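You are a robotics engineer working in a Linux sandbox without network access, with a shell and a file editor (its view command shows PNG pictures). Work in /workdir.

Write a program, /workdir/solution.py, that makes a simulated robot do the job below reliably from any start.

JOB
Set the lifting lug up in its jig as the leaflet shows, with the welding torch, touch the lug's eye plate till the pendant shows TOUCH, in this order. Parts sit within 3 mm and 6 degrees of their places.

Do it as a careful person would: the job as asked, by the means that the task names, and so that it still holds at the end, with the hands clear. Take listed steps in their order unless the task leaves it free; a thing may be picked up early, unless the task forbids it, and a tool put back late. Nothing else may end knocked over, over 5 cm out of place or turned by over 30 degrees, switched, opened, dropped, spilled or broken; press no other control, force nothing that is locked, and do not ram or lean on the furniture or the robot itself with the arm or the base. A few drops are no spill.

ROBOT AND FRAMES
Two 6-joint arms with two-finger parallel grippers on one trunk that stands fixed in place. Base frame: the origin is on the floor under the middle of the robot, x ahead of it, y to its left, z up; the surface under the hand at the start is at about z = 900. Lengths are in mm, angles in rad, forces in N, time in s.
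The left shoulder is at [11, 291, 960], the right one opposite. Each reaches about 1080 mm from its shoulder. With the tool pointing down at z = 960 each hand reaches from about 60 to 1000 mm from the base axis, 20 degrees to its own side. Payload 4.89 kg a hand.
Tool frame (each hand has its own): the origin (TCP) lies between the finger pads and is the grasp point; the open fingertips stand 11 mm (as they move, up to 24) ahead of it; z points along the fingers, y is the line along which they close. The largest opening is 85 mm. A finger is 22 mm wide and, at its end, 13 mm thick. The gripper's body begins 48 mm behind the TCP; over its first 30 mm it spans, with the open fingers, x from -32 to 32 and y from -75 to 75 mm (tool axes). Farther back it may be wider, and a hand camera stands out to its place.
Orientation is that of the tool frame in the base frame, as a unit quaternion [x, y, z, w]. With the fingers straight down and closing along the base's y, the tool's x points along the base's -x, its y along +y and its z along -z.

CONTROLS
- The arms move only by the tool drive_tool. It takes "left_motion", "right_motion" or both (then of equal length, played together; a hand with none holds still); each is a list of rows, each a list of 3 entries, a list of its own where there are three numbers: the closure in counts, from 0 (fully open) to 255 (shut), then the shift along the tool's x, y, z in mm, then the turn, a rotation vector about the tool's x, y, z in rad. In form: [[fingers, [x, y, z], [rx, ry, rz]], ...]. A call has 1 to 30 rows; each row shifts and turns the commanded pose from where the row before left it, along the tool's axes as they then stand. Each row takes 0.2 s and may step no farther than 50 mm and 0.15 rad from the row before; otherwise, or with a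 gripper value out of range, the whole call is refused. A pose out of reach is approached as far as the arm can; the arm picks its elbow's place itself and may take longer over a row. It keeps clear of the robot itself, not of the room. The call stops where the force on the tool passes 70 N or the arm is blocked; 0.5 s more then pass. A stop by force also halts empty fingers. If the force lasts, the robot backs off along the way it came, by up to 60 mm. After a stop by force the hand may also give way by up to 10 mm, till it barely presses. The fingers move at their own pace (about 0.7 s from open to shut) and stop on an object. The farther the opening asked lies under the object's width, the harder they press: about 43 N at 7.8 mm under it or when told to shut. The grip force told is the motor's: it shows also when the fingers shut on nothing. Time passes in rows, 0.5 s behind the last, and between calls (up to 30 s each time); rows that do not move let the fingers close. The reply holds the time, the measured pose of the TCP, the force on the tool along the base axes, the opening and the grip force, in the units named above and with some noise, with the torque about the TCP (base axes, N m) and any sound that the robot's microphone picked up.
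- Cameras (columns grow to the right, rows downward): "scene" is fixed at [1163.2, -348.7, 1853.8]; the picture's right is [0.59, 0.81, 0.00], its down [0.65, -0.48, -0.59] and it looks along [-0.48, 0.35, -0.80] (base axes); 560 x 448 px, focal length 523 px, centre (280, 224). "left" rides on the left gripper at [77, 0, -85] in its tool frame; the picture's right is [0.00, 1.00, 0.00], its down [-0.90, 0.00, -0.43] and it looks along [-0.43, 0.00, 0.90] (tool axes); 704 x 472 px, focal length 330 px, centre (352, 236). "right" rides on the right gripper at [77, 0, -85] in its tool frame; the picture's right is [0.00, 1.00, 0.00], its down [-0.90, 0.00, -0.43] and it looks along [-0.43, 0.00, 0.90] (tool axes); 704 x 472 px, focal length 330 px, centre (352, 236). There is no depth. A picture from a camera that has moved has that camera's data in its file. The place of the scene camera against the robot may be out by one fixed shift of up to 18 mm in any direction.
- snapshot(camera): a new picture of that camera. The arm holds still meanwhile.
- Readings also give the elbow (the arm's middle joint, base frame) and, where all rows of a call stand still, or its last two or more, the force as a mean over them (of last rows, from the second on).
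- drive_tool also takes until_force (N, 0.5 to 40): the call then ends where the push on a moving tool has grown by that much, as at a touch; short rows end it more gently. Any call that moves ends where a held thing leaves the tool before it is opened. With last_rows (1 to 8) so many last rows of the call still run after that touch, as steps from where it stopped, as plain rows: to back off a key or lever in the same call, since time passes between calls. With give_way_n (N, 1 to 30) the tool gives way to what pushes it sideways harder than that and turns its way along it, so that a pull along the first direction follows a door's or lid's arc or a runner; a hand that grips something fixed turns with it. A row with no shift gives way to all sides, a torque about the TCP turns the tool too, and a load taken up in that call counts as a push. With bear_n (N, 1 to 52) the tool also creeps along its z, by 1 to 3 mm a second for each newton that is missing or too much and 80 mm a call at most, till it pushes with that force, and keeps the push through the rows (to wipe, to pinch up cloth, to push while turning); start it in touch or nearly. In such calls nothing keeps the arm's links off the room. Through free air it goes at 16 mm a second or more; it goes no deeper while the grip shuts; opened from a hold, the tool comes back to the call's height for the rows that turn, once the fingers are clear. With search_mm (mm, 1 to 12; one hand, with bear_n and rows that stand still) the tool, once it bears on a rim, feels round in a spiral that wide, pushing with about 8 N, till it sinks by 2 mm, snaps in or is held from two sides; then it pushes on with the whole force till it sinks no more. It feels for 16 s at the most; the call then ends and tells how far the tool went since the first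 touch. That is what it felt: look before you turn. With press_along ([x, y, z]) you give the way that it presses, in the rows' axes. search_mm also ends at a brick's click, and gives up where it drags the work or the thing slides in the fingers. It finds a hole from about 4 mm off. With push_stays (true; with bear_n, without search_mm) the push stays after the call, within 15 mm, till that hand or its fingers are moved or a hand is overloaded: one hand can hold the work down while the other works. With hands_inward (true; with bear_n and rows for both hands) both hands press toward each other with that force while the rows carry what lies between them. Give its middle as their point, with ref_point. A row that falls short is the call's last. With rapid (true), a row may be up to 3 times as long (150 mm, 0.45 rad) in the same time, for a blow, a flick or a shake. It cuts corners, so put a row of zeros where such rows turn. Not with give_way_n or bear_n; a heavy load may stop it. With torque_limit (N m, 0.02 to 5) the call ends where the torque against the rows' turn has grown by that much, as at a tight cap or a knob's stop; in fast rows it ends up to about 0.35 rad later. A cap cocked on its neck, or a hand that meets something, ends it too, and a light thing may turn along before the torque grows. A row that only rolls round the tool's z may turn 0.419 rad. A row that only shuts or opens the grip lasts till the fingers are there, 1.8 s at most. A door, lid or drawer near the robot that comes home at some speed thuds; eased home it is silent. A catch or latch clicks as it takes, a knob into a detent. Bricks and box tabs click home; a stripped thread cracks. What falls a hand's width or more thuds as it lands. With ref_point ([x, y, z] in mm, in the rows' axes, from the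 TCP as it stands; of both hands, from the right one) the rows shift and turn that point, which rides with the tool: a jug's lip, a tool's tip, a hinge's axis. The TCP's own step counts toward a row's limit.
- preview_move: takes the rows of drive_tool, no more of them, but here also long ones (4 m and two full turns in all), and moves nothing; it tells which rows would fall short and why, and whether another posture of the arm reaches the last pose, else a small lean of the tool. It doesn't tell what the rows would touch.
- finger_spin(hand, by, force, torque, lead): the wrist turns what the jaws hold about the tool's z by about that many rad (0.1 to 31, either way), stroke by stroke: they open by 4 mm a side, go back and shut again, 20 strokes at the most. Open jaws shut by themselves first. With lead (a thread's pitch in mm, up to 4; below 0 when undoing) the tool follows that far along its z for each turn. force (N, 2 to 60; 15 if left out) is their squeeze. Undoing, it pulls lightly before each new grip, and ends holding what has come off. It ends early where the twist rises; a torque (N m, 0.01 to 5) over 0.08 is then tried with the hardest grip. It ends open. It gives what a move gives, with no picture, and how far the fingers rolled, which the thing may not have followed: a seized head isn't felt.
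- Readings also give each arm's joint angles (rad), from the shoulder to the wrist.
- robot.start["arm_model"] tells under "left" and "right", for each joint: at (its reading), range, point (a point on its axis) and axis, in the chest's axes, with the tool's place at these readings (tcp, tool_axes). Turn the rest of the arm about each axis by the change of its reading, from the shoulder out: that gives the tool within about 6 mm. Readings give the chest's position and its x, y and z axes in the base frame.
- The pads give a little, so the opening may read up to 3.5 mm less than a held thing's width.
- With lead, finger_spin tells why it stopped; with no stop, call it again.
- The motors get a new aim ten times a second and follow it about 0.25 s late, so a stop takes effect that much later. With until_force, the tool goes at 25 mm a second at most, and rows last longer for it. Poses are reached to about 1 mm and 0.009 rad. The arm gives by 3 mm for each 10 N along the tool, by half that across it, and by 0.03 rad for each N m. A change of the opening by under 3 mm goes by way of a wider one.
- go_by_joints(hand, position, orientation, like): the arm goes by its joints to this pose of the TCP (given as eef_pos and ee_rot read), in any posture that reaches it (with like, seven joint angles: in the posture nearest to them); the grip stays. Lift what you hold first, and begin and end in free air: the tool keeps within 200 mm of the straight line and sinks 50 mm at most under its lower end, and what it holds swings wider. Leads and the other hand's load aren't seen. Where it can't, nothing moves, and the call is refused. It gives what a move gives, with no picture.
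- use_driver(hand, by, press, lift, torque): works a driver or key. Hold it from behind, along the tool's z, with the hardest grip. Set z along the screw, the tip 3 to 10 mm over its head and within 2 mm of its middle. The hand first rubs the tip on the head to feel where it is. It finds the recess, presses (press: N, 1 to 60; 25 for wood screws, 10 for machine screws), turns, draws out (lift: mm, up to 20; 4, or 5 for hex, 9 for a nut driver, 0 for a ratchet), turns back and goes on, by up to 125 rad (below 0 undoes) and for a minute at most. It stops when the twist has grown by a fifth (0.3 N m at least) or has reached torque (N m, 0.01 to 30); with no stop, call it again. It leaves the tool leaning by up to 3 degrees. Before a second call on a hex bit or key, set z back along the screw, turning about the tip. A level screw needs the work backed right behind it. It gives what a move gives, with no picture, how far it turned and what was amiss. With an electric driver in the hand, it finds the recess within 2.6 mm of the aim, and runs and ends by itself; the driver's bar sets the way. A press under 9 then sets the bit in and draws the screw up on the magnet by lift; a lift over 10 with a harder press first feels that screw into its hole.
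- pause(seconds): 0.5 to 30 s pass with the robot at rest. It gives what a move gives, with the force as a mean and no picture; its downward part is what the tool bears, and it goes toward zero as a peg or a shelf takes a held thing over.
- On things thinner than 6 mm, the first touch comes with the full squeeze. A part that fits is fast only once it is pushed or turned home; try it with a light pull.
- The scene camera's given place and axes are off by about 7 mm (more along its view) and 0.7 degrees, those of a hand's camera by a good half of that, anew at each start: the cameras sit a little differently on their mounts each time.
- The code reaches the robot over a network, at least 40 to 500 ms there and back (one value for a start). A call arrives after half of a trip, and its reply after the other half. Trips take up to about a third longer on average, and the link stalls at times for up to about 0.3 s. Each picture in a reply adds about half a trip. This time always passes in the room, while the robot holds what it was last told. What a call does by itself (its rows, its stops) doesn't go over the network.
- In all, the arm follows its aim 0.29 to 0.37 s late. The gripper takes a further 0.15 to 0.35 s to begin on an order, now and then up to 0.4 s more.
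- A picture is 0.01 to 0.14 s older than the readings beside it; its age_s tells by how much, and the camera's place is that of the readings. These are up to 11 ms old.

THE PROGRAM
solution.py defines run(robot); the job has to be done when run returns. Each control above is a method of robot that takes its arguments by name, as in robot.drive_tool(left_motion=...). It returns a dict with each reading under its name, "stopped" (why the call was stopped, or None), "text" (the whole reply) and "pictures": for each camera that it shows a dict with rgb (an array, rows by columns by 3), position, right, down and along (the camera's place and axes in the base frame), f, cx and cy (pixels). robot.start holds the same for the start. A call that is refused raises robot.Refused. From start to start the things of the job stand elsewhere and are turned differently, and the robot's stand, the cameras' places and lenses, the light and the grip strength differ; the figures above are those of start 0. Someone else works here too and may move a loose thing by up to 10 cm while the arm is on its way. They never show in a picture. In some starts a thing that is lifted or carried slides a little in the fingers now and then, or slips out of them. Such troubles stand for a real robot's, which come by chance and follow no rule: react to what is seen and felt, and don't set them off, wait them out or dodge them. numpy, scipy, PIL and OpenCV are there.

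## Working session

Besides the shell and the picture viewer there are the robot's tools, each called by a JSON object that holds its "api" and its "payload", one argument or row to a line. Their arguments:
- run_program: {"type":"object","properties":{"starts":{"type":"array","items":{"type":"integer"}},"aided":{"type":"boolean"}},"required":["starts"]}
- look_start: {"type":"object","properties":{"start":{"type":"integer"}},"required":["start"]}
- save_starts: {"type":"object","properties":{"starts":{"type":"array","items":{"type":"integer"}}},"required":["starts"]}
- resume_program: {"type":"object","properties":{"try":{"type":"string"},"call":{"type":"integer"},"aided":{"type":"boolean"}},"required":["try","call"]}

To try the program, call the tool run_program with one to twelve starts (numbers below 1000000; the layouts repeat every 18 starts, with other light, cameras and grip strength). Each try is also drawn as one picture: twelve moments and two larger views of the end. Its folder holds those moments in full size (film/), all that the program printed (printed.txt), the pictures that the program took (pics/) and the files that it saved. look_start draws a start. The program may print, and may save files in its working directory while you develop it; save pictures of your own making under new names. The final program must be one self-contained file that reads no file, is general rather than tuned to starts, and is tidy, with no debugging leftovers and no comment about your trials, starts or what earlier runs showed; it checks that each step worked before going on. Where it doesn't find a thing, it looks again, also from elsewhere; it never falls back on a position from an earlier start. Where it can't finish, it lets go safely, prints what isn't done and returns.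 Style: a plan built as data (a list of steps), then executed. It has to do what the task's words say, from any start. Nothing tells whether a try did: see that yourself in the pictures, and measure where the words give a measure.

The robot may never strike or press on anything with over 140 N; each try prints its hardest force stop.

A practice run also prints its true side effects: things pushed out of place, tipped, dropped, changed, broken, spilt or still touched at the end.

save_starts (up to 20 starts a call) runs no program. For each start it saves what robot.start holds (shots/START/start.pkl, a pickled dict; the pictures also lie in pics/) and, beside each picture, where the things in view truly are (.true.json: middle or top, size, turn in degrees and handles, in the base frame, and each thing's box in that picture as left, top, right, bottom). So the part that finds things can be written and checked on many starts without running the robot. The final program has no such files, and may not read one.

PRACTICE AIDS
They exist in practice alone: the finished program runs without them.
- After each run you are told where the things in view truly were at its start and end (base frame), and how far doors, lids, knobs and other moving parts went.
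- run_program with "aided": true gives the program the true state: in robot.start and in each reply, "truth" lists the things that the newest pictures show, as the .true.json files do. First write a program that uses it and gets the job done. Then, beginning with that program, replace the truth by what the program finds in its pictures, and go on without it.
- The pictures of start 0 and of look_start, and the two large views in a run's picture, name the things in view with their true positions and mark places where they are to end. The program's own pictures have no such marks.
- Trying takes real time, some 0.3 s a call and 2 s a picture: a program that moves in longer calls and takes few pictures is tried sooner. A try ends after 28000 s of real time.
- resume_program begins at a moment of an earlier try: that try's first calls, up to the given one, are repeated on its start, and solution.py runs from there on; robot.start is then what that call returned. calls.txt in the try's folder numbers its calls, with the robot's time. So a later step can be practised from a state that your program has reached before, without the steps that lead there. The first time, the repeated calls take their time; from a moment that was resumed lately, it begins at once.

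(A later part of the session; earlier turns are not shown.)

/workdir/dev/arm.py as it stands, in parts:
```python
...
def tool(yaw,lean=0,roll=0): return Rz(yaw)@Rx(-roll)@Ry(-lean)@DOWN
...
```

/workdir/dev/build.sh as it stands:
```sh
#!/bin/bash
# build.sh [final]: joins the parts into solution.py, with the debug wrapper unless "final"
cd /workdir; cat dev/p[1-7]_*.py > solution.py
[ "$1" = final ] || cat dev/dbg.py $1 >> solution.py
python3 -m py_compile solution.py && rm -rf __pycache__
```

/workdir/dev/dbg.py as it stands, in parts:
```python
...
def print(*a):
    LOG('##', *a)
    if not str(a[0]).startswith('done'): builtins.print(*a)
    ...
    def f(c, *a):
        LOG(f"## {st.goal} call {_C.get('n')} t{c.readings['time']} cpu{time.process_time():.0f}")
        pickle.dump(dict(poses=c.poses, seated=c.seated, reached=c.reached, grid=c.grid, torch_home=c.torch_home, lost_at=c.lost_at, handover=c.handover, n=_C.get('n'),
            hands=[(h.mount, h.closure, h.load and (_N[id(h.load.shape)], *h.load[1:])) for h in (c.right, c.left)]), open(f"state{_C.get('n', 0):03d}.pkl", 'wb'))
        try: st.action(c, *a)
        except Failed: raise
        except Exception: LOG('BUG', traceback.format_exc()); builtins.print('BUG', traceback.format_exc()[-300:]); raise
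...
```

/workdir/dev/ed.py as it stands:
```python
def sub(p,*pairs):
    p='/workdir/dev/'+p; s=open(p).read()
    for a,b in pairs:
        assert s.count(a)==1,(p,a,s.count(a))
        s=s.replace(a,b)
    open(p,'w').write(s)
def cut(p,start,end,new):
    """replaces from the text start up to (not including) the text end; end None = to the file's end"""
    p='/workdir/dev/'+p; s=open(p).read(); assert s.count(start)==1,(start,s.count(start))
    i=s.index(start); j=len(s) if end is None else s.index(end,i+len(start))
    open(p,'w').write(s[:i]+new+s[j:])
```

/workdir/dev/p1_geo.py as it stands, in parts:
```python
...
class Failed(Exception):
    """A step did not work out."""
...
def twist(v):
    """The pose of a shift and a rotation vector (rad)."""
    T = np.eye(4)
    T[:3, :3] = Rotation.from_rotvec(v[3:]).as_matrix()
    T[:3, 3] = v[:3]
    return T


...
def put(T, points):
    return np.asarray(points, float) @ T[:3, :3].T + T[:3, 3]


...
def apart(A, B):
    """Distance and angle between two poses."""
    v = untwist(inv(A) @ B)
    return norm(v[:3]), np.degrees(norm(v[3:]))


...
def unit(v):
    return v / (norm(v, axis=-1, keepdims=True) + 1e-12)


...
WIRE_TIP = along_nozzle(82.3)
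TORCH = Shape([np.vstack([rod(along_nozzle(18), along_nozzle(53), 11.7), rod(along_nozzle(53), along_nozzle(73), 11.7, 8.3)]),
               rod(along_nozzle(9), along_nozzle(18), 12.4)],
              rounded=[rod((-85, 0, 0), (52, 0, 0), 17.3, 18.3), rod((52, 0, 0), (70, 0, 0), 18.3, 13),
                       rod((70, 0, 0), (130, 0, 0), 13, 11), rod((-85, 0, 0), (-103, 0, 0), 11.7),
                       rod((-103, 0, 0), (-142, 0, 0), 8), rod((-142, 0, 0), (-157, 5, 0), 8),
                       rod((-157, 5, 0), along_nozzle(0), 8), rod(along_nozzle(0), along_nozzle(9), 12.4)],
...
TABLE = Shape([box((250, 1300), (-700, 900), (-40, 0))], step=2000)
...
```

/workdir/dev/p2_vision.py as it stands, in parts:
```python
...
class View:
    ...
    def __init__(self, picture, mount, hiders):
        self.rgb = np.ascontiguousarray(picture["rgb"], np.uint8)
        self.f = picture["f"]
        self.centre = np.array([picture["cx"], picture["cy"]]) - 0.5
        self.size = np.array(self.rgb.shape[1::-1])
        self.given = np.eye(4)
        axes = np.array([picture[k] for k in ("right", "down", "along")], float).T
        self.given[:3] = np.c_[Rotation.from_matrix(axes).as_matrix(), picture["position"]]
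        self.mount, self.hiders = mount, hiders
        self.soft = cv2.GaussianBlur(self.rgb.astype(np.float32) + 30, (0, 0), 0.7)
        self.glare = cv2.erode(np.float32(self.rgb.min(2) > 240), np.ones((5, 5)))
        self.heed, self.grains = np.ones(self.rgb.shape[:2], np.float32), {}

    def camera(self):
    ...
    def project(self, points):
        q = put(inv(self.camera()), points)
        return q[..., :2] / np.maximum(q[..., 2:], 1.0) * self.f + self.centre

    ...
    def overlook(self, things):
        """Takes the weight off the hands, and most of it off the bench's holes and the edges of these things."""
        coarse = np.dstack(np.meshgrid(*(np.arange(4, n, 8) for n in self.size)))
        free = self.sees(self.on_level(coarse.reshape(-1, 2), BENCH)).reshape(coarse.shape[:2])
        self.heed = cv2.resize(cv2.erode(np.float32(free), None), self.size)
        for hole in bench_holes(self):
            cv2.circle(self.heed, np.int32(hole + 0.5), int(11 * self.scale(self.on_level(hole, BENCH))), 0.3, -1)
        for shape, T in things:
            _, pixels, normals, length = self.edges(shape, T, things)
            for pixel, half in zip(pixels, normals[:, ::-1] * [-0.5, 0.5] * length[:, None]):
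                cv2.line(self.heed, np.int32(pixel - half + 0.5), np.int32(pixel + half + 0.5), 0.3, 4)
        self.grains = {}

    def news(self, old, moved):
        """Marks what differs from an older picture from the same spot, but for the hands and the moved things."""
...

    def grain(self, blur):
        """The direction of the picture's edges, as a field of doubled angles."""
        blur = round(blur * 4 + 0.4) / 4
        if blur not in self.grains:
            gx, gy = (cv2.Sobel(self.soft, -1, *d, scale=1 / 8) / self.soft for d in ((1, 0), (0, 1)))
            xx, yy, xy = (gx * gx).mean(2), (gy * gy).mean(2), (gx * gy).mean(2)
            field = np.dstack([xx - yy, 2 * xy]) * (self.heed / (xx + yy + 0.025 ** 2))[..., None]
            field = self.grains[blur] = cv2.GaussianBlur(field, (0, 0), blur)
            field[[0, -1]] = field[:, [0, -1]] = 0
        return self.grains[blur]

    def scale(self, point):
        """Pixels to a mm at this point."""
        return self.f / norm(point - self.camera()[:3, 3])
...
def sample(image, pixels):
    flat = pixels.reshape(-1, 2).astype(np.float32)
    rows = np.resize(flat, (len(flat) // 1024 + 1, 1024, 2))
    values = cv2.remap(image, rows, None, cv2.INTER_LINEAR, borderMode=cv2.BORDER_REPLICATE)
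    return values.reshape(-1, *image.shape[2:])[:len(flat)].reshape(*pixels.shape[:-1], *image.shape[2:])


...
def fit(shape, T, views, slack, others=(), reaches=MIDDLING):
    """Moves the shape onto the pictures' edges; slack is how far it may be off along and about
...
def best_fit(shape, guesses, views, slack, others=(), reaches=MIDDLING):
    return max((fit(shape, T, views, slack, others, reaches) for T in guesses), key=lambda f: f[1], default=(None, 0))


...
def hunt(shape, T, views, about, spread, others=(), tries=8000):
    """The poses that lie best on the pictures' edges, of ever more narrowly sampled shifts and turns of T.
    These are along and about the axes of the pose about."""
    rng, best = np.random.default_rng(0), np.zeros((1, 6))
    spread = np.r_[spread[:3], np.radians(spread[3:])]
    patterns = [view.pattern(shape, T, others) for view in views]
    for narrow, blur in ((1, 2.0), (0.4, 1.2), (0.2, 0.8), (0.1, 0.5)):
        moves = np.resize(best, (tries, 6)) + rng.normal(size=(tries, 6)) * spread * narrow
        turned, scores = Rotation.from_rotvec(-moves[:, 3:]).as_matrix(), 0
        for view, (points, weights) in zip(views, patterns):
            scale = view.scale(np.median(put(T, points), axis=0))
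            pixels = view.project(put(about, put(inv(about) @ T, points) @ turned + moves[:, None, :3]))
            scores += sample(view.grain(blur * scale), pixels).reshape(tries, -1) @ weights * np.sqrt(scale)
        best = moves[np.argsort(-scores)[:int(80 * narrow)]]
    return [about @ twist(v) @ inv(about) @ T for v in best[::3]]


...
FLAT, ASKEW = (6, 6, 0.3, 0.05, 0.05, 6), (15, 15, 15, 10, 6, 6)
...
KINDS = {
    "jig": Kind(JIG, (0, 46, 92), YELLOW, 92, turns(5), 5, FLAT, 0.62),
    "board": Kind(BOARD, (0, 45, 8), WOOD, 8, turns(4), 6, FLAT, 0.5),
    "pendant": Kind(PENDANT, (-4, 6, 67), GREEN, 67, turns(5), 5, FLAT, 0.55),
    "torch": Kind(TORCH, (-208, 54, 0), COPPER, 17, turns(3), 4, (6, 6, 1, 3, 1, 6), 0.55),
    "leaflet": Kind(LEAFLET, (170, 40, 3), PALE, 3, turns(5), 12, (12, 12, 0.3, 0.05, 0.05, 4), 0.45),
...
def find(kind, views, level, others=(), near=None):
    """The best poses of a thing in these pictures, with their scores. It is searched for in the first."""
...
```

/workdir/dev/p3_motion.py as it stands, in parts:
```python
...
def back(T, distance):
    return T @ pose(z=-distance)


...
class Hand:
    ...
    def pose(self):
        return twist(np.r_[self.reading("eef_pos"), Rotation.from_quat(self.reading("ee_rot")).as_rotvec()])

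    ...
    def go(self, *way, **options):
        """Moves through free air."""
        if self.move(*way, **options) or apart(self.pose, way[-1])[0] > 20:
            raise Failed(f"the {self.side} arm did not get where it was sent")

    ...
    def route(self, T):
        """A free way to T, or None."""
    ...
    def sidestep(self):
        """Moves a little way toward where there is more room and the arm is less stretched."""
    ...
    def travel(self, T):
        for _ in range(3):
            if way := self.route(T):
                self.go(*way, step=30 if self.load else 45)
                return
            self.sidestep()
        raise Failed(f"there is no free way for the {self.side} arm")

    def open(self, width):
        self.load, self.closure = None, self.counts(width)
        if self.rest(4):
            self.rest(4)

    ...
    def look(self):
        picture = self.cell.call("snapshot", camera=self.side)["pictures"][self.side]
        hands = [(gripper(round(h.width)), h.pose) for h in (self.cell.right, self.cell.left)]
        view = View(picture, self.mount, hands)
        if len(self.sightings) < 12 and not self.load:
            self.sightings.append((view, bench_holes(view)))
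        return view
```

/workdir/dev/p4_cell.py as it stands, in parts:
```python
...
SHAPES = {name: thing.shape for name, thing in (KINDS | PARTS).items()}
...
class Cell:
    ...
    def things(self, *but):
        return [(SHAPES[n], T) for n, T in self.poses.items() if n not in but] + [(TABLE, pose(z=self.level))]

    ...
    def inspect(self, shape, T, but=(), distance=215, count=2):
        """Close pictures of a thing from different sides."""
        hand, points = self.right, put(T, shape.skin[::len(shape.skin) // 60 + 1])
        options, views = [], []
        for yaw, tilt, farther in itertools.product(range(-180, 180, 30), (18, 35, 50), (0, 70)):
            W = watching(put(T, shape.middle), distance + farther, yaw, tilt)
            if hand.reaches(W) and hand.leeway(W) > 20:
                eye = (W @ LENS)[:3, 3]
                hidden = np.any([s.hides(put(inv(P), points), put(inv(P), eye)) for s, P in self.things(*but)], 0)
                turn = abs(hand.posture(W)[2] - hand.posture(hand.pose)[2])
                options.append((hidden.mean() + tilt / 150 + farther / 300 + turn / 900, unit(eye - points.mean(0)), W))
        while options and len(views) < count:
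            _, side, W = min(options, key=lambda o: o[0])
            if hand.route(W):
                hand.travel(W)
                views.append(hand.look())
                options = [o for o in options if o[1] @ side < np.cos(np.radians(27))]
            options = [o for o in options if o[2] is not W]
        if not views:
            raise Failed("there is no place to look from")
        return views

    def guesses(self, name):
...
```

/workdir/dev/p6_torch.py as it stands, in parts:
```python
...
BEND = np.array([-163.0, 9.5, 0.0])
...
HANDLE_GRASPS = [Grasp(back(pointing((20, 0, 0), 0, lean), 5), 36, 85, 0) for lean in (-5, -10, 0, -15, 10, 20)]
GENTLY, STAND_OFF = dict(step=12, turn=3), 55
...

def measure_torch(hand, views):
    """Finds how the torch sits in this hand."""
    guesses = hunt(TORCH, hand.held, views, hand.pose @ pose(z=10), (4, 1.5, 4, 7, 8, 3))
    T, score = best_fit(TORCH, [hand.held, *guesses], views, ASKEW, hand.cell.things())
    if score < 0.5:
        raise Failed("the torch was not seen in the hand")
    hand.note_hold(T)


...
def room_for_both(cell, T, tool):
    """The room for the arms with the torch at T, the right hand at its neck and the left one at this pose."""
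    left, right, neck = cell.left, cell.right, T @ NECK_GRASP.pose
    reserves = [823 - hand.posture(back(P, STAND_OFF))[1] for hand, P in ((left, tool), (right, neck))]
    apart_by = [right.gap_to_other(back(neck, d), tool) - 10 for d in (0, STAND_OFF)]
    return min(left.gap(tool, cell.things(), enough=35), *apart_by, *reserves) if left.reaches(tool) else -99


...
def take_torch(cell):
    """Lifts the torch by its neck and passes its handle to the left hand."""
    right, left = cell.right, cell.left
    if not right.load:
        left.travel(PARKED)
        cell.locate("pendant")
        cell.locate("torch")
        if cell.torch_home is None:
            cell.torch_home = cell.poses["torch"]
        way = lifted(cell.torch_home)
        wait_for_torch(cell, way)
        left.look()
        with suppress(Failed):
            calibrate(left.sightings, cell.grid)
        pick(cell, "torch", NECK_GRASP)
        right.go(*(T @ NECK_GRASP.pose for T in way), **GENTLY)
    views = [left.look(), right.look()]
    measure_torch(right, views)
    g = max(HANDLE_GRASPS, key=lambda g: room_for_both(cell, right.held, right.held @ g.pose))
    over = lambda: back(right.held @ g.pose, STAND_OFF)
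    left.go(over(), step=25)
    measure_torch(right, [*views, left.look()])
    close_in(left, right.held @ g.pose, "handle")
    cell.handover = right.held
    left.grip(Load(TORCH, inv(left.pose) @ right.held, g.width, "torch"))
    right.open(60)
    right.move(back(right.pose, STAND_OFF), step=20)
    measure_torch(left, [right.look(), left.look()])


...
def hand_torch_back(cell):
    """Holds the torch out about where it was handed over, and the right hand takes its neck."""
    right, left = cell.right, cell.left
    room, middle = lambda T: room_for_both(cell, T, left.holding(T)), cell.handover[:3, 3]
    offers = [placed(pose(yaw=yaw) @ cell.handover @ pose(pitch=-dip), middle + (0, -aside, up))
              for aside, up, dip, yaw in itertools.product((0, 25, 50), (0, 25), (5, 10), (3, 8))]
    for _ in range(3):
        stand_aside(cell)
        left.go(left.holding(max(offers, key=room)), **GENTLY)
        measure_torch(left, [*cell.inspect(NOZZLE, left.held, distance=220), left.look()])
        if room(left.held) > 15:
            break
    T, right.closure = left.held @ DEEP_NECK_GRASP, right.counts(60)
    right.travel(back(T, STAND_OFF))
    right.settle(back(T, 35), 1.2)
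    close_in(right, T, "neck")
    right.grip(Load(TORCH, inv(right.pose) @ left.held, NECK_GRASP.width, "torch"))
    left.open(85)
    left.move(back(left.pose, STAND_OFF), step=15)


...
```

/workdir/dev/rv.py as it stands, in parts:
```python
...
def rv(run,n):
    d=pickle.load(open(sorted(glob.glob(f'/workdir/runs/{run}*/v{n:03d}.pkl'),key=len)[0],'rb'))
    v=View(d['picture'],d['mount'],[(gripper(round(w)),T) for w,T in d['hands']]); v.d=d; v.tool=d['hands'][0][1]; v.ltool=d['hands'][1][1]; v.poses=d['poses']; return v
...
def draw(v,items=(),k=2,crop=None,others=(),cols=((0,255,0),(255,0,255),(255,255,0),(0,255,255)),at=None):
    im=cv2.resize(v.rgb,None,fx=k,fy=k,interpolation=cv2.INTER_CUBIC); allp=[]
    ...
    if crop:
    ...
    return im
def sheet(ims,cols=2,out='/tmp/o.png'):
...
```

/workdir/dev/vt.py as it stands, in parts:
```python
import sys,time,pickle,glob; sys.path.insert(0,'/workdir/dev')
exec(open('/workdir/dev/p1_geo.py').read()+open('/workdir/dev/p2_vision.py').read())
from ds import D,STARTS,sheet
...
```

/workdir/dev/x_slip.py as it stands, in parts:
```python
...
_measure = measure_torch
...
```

```bash
cd /workdir; cat > /tmp/a.py <<'EOF'
import resource
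rss=lambda: resource.getrusage(0).ru_maxrss//1024
exec(open('/workdir/dev/rv.py').read())
print('import',rss())
vs=[rv('037_start413',n) for n in (61,62,63)]
print('3 views',rss())
d=vs[-1].d; things=[(SHAPES[n],T) for n,T in d['poses'].items()]+[(TABLE,pose(z=d['level']))]
held=vs[-1].ltool@d['load'][1][1]
g=hunt(TORCH,held,vs,vs[-1].ltool@pose(z=10),(4,1.5,4,7,8,3)); print('hunt',rss(),[len(v.grains) for v in vs])
T,s=best_fit(TORCH,[held,*g],vs,ASKEW,things); print(s,rss())
keep=[rv('037_start413',n) for n in range(1,16)]
print('15 views',rss())
for v in keep[1:4]:
    for k in KINDS.values(): find(k,[v],900)
print('find',rss(),[len(v.grains) for v in keep])
EOF
OMP_NUM_THREADS=1 python3 /tmp/a.py; grep -n "lru_cache" dev/p*.py
```

```text
import 104
3 views 125
hunt 234 [4, 4, 4]
0.6789603752440866 234
15 views 269
find 325 [0, 6, 5, 4, 0, 0, 0, 0, 0, 0, 0, 0, 0, 0, 0]
dev/p1_geo.py:10:from functools import lru_cache
dev/p1_geo.py:235:@lru_cache(None)
dev/p4_cell.py:21:@lru_cache(None)
```

```bash
cd /workdir; cat > /tmp/e.py <<'EOF'
exec(open('/workdir/dev/ed.py').read())
sub('p2_vision.py',
("""        self.heed, self.grains = np.ones(self.rgb.shape[:2], np.float32), {}
""","""        self.heed = np.float32(1)
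"""),
("""        self.grains = {}

    def news""","""        self.field.cache_clear()

    def news"""),
("""    def grain(self, blur):
        \"\"\"The direction of the picture's edges, as a field of doubled angles.\"\"\"
        blur = round(blur * 4 + 0.4) / 4
        if blur not in self.grains:
            gx, gy = (cv2.Sobel(self.soft, -1, *d, scale=1 / 8) / self.soft for d in ((1, 0), (0, 1)))
            xx, yy, xy = (gx * gx).mean(2), (gy * gy).mean(2), (gx * gy).mean(2)
            field = np.dstack([xx - yy, 2 * xy]) * (self.heed / (xx + yy + 0.025 ** 2))[..., None]
            field = self.grains[blur] = cv2.GaussianBlur(field, (0, 0), blur)
            field[[0, -1]] = field[:, [0, -1]] = 0
        return self.grains[blur]
""","""    def grain(self, blur):
        \"\"\"The direction of the picture's edges, as a field of doubled angles.\"\"\"
        return self.field(round(blur * 4 + 0.4) / 4)

    @lru_cache(16)
    def field(self, blur):
        gx, gy = (cv2.Sobel(self.soft, -1, *d, scale=1 / 8) / self.soft for d in ((1, 0), (0, 1)))
        xx, yy, xy = (gx * gx).mean(2), (gy * gy).mean(2), (gx * gy).mean(2)
        field = np.dstack([xx - yy, 2 * xy]) * (self.heed / (xx + yy + 0.025 ** 2))[..., None]
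        field = cv2.GaussianBlur(field, (0, 0), blur)
        field[[0, -1]] = field[:, [0, -1]] = 0
        return field
"""),
("""    for narrow, blur in ((1, 2.0), (0.4, 1.2), (0.2, 0.8), (0.1, 0.5)):
        moves = np.resize(best, (tries, 6)) + rng.normal(size=(tries, 6)) * spread * narrow
        turned, scores = Rotation.from_rotvec(-moves[:, 3:]).as_matrix(), 0
        for view, (points, weights) in zip(views, patterns):
            scale = view.scale(np.median(put(T, points), axis=0))
            pixels = view.project(put(about, put(inv(about) @ T, points) @ turned + moves[:, None, :3]))
            scores += sample(view.grain(blur * scale), pixels).reshape(tries, -1) @ weights * np.sqrt(scale)
        best =""","""
    def agreement(moves, blur):
        turned, scores = Rotation.from_rotvec(-moves[:, 3:]).as_matrix(), 0
        for view, (points, weights) in zip(views, patterns):
            scale = view.scale(np.median(put(T, points), axis=0))
            pixels = view.project(put(about, put(inv(about) @ T, points) @ turned + moves[:, None, :3]))
            scores += sample(view.grain(blur * scale), pixels).reshape(len(moves), -1) @ weights * np.sqrt(scale)
        return scores

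    for narrow, blur in ((1, 2.0), (0.4, 1.2), (0.2, 0.8), (0.1, 0.5)):
        moves = np.resize(best, (tries, 6)) + rng.normal(size=(tries, 6)) * spread * narrow
        scores = np.concatenate([agreement(some, blur) for some in np.split(moves, tries // 1000)])
        best ="""))
EOF
python3 /tmp/e.py; sed -i 's/,\[len(v.grains) for v in [a-z]*\]//' /tmp/a.py; OMP_NUM_THREADS=1 python3 /tmp/a.py
cat > /tmp/b.py <<'EOF'
exec(open('/workdir/dev/rv.py').read())
vs=[rv('037_start413',n) for n in (44,45,46,47,48,49)]
P=lambda x,y,z,*a: None
ims=[]
nxt={44:46,45:46,46:47,47:49,48:49,49:50}
for v,n in zip(vs,(44,45,46,47,48,49)):
    w=rv('037_start413',min(nxt[n],49)); held=w.tool@w.d['load'][0][1]
    ims.append(draw(v,[(TORCH,held)],1))
sheet(ims,3)
EOF
OMP_NUM_THREADS=1 python3 /tmp/b.py
```

```text
import 104
3 views 123
hunt 173
0.6789603752440866 173
15 views 250
find 285
```

View /tmp/o.png

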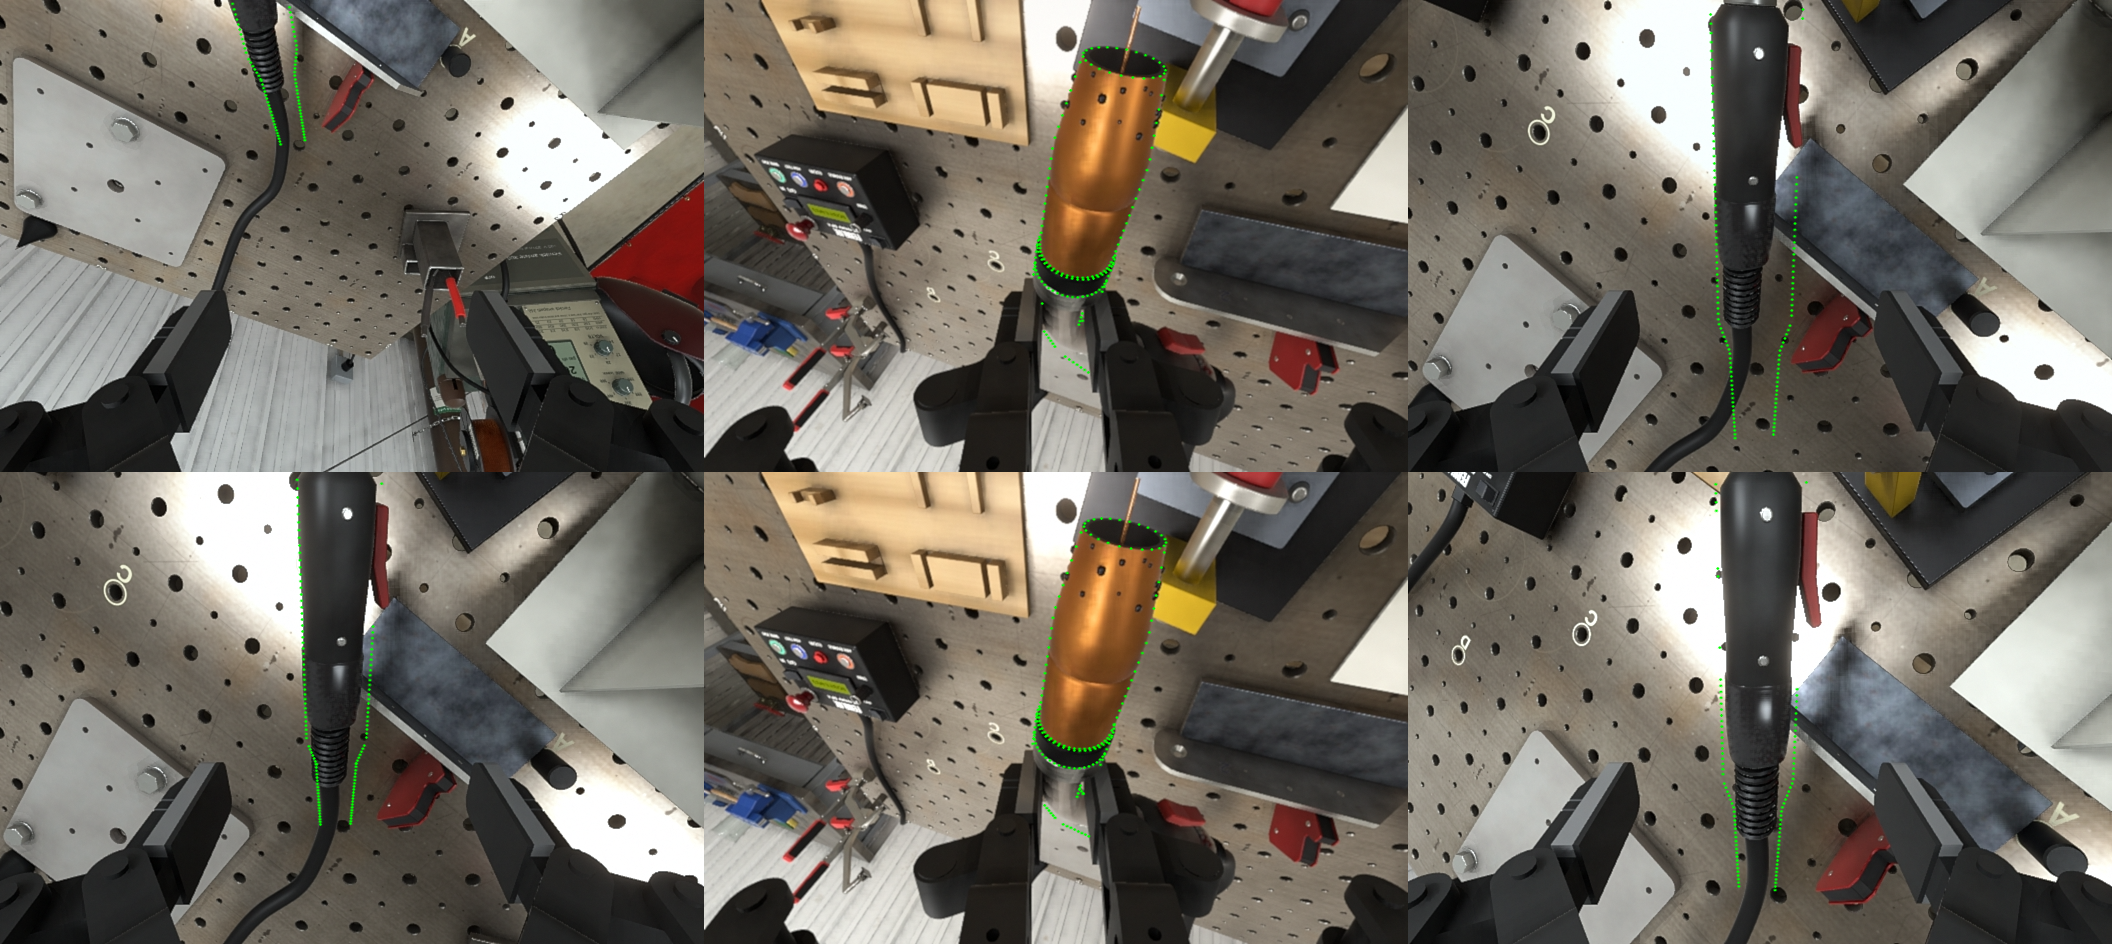

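```bash
cd /workdir; grep -n "NOZZLE\|WIRE_TIP\|^TORCH" -A1 dev/p1_geo.py | cut -c1-220; cat > /tmp/b.py <<'EOF'
exec(open('/workdir/dev/rv.py').read())
import re
def swung(T,angles):
    axis=unit(WIRE_TIP-BEND)
    return [T@pose(*BEND)@twist(np.r_[0,0,0,axis*np.radians(a)])@pose(*-BEND) for a in angles]
def test(run,ns):
    vs=[rv(run,n) for n in ns]; w=vs[-1]
    d=w.d; things=[(SHAPES[n],T) for n,T in d['poses'].items()]+[(TABLE,pose(z=d['level']))]
    held=w.tool@d['load'][0][1]
    g=hunt(TORCH,held,vs,w.tool@pose(z=10),(4,1.5,4,7,8,3))
    T,s=best_fit(TORCH,[held,*g],vs,ASKEW,things); t=time.time()
    A=range(-42,43,6)
    r=[fit(TORCH,P,vs,ASKEW,things) for P in swung(T,A)]
    T2,s2=max(r,key=lambda f:f[1])
    print(run,ns,f'{s:.2f}',T[:3,3].round(),f'-> {s2:.2f}',T2[:3,3].round(),' '.join(f'{q:.2f}'[2:] for _,q in r),f'{time.time()-t:.0f}s',flush=True)
for ns in ((44,45),(44,45,46),(47,48),(47,48,49)): test('037_start413',ns)
for run in [f'037_start{s}' for s in range(404,413)]:
    for m in list(re.finditer(r'best TORCH v\[([\d, ]+)\].*\n  measure_torch: right',open(f'/workdir/runs/{run}/log.txt').read()))[:2]:
        test(run,eval(m.group(1)))
EOF
OMP_NUM_THREADS=1 python3 /tmp/b.py
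```

```text
216:WIRE_TIP = along_nozzle(82.3)
217:TORCH = Shape([np.vstack([rod(along_nozzle(18), along_nozzle(53), 11.7), rod(along_nozzle(53), along_nozzle(73), 11.7, 8.3)]),
218-               rod(along_nozzle(9), along_nozzle(18), 12.4)],
--
224:NOZZLE = Shape([rod(along_nozzle(0), WIRE_TIP, 12, 8)])
225-DISPLAY = Shape([box((-34, 26), (-2.5, 14.5), (66, 67))])
037_start413 (44, 45) 0.68 [ 702.  166. 1081.] -> 0.73 [ 700.  143. 1035.] 56 59 60 59 60 64 66 67 67 68 73 73 73 70 73 1s
037_start413 (44, 45, 46) 0.55 [ 702.  167. 1087.] -> 0.69 [ 701.  147. 1041.] 43 47 48 49 48 48 55 56 56 57 59 69 69 57 59 2s
037_start413 (47, 48) 0.62 [ 703.  157. 1061.] -> 0.74 [ 701.  147. 1041.] 52 54 53 53 60 60 61 62 73 74 61 62 62 62 62 1s
037_start413 (47, 48, 49) 0.70 [ 701.  147. 1041.] -> 0.70 [ 701.  147. 1041.] 46 45 50 48 55 57 70 70 62 51 52 53 50 54 55 2s
037_start404 (44, 45) 0.74 [ 700.  153. 1048.] -> 0.74 [687.  91. 999.] 65 63 66 66 68 71 73 74 74 71 70 72 73 74 74 1s
037_start404 (44, 45, 46) 0.69 [ 701.  153. 1050.] -> 0.69 [ 701.  153. 1050.] 51 50 53 54 52 56 69 69 69 69 61 60 58 57 56 2s
037_start405 (44, 45) 0.75 [ 707.  147. 1055.] -> 0.82 [ 691.   95. 1003.] 60 65 65 71 71 68 75 75 73 77 75 77 79 79 82 1s
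037_start405 (44, 45, 46) 0.71 [ 706.  144. 1050.] -> 0.72 [ 705.  142. 1047.] 50 55 54 58 55 66 69 71 72 69 67 64 61 65 64 2s
037_start406 (44, 45) 0.79 [ 606.   57. 1058.] -> 0.79 [ 606.   57. 1058.] 67 66 71 71 70 70 79 79 79 75 73 72 73 73 78 1s
037_start406 (44, 45, 46) 0.73 [ 605.   57. 1056.] -> 0.73 [ 605.   56. 1056.] 52 52 55 57 60 61 73 73 73 65 65 59 61 61 61 2s
037_start407 (44, 45) 0.72 [ 654.  145. 1045.] -> 0.72 [ 653.  145. 1044.] 61 65 64 64 63 72 72 72 72 70 70 68 70 68 72 2s
037_start407 (44, 45, 46) 0.66 [ 655.  146. 1048.] -> 0.66 [ 655.  146. 1048.] 47 44 52 49 50 52 66 66 66 59 58 57 54 55 57 2s
037_start408 (44, 45) 0.67 [ 704.  148. 1049.] -> 0.78 [ 689.   89. 1001.] 57 65 63 66 66 71 72 73 72 72 70 69 73 76 78 1s
037_start408 (44, 45, 46) 0.69 [ 704.  147. 1049.] -> 0.69 [ 704.  147. 1049.] 47 52 53 53 54 58 69 69 69 67 61 59 60 62 61 3s
037_start409 (44, 45) 0.75 [ 602.  197. 1048.] -> 0.75 [ 602.  198. 1049.] 59 63 62 68 72 75 75 75 75 73 67 65 65 65 68 1s
037_start409 (44, 45, 46) 0.69 [ 604.  198. 1052.] -> 0.69 [ 604.  198. 1052.] 51 47 51 51 51 52 69 69 69 62 56 58 57 54 52 2s
037_start410 (44, 45) 0.71 [ 755.  150. 1049.] -> 0.72 [ 754.  150. 1048.] 58 58 61 63 64 71 72 72 72 67 70 70 69 69 71 1s
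037_start410 (44, 45, 46) 0.66 [ 755.  151. 1052.] -> 0.66 [ 755.  151. 1052.] 47 47 49 53 54 56 65 66 66 62 62 59 57 58 56 2s
037_start411 (42, 43) 0.68 [ 603.  151. 1050.] -> 0.68 [ 603.  151. 1050.] 53 55 61 61 61 61 68 68 68 60 60 59 59 58 61 1s
037_start411 (42, 43, 44) 0.63 [ 603.  150. 1050.] -> 0.63 [ 603.  150. 1050.] 47 45 49 51 53 51 63 63 63 55 54 49 51 49 49 2s
037_start412 (47, 48) 0.79 [ 605.   50. 1047.] -> 0.79 [ 605.   50. 1047.] 60 69 69 69 68 69 78 79 78 68 69 68 69 69 69 1s
037_start412 (47, 48, 49) 0.69 [ 606.   51. 1051.] -> 0.69 [ 606.   51. 1051.] 44 47 50 55 55 55 67 69 69 57 56 60 57 56 55 2s
```

```bash
cd /workdir; cat > /tmp/e.py <<'EOF'
exec(open('/workdir/dev/ed.py').read())
sub('p6_torch.py',
('''def measure_torch(hand, views):
    """Finds how the torch sits in this hand."""
''','''def measure_torch(hand, views, swings=()):
    """Finds how the torch sits in this hand; it is also tried swung about the nozzle by these angles."""
'''),
('''    if score < 0.5:
        raise Failed("the torch was not seen in the hand")
''','''    turns_about_nozzle = [twist(np.r_[0, 0, 0, unit(WIRE_TIP - BEND) * np.radians(angle)]) for angle in swings]
    swung = [T @ pose(*BEND) @ turn @ pose(*-BEND) for turn in turns_about_nozzle]
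    T, score = max((T, score), best_fit(TORCH, swung, views, ASKEW, hand.cell.things()), key=lambda f: f[1])
    if score < 0.5:
        raise Failed("the torch was not seen in the hand")
'''),
('''    g = max(HANDLE_GRASPS, key=lambda g: room_for_both(cell, right.held, right.held @ g.pose))
    over = lambda: back(right.held @ g.pose, STAND_OFF)
    left.go(over(), step=25)
    measure_torch(right, [*views, left.look()])
''','''    for _ in range(3):
        g = max(HANDLE_GRASPS, key=lambda g: room_for_both(cell, right.held, right.held @ g.pose))
        left.go(back(right.held @ g.pose, STAND_OFF), step=25)
        views.append(left.look())
        measure_torch(right, views, range(-42, 43, 6))
        if apart(left.pose, back(right.held @ g.pose, STAND_OFF))[0] < 20:
            break
'''))
sub('x_slip.py',('def measure_torch(hand, views):\n    _measure(hand, views)','def measure_torch(hand, views, *a):\n    _measure(hand, views, *a)'))
EOF
python3 /tmp/e.py; sed -n '/## pin call/,/## torch call/p' runs/037_start411/log.txt | cut -c1-180; for s in 404 405 406 407 408 409 410 411 412; do grep "shows_touch\|pin gap" runs/037_start$s/log.txt | tail -2 | cut -c1-120 | tr '\n' ' ' | sed "s/check_lug: \['pad', 'eye plate', 'inner gusset', 'outer gusset', 'pin'\]/all5/"; echo; done
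```

```text
## pin call 152 t388.6 cpu62
 look 32 right call 154
 look 33 right call 156
  fit BOARD v[32, 33] 0.73 d[-0.1 -0.1 -0.1  0.   0.  -0. ] -> [ 434.5 -150.   899.3] y-90.0 t0.0
  best PIN v[32, 33] 0.70 d[ 0.   0.1  0.5  0.  -0.  -0. ] -> [ 382.5 -214.4  929.8] y-0.0 t0.0
  choose_pin_grasp: 83.0 [-13.    0.   16.3   0.   -0.    0. ] roll -30
 look 34 right call 158
  fit PIN v[34] 0.67 d[ 0.1 -0.3 -0.   0.   0.   0.1] -> [ 382.6 -214.6  929.8] y0.0 t0.0
  settle: [-0.8 -0.8 -0.3  0.4 -0.3  0.3]
 c162 t413.4 r [ 370.2 -213.6  948.6] y-179.8 t0.3 F[ 0.1 -0.1 -0.1] w40.4 {'until_force': 5}  
  settle: [-0.6 -0.8 -0.3 -0.3 -0.1 -0.2]
  shut: w27.7 F[0.3 0.1 0.9]
 look 35 right call 171
  fit PIN v[35] 0.67 d[ 0.7 -0.3 -0.2  0.   0.5  0.2] -> [501.9 194.1 998.7] y-93.3 t0.4
  fit JIG v[35] 0.70 d[ 0.4  1.   0.1  0.  -0.2  0. ] -> [436.8  99.9 899.1] y176.7 t0.2
 c175 t445.6 r [446.9 153.9 987.2] y86.7 t29.8 F[-0.6 -0.5 -3.4] w27.7 {'until_force': 4} stopped in row 21 (right hand): the force on the tool changed by as much as was asked; the
 c176 t447.7 r [447.6 148.3 986.6] y86.8 t29.9 F[ 1.1  0.2 -1.6] w27.7 {'bear_n': 5, 'give_way_n': 1.5}  
 c177 t450.5 r [446.5 126.7 986.7] y87.0 t29.9 F[ 2.9  0.  -1.5] w27.7 {'until_force': 4}  
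 c178 t452.0 r [446.2 126.1 986.8] y87.0 t29.8 F[ 2.2  1.  -3.4] w27.7 {'until_force': 4}  
  push_pin: None end 0.0 gap 0.0 (25s)
 c182 t461.7 r [448.3 146.  988.1] y86.4 t30.2 F[0.3 0.4 0.3] w7.3 {'until_force': 4}  
  press_pin_home: done (10s)
## trouble (push the pin through the eye plate and the post): there is no place to look from
## pin call 185 t469.0 cpu95
## torch call 185 t469.0 cpu95
  shows_touch: True tip in eye [ 0.4  0.2 20.9] (10s)   all5 pin gap 0.4 (14s) 
  shows_touch: True tip in eye [14.3  0.8 12.4] (10s)   all5 pin gap 0.6 (15s) 
  shows_touch: True tip in eye [13.7  0.  13.7] (10s)   all5 pin gap 0.2 (14s) 
  shows_touch: True tip in eye [ 0.6 -0.2 19.8] (9s)   all5 pin gap 0.1 (16s) 
  shows_touch: True tip in eye [ 7.7  0.8 19.1] (9s)   all5 pin gap 0.2 (24s) 
  shows_touch: True tip in eye [-15.1  -1.1  14.7] (9s)   all5 pin gap 0.5 (14s) 
  shows_touch: True tip in eye [-7.5 -0.3 18.8]   all5 pin gap 0.8 (16s) 
  shows_touch: True tip in eye [-15.5   0.6  13.5] (8s)   all5 pin gap 0.5 (32s) 
  shows_touch: True tip in eye [-7.6 -0.7 20.1] (9s)   all5 pin gap 0.4 (19s) 
```

```bash
cd /workdir; cat > /tmp/e.py <<'EOF'
exec(open('/workdir/dev/ed.py').read())
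sub('p4_cell.py',
('''        while options and len(views) < count:
            _, side, W = min(options, key=lambda o: o[0])
            if hand.route(W):
                hand.travel(W)
                views.append(hand.look())
                options = [o for o in options if o[1] @ side < np.cos(np.radians(27))]
            options = [o for o in options if o[2] is not W]
        if not views:
            raise Failed("there is no place to look from")
        return views
''','''        for _ in range(3 if options else 0):
            for _, side, W in sorted(options, key=lambda o: o[0]):
                if len(views) < count and all(side @ other < np.cos(np.radians(27)) for other in sides) and hand.route(W):
                    hand.travel(W)
                    views.append(hand.look())
                    sides.append(side)
            if views:
                return views
            hand.sidestep()
        raise Failed("there is no place to look from")
'''),("        options, views = [], []\n","        options, views, sides = [], [], []\n"))
EOF
python3 /tmp/e.py; dev/build.sh; rm -rf runs/0[0-2][0-9]_start*/pics
```

```text
(no output)
```

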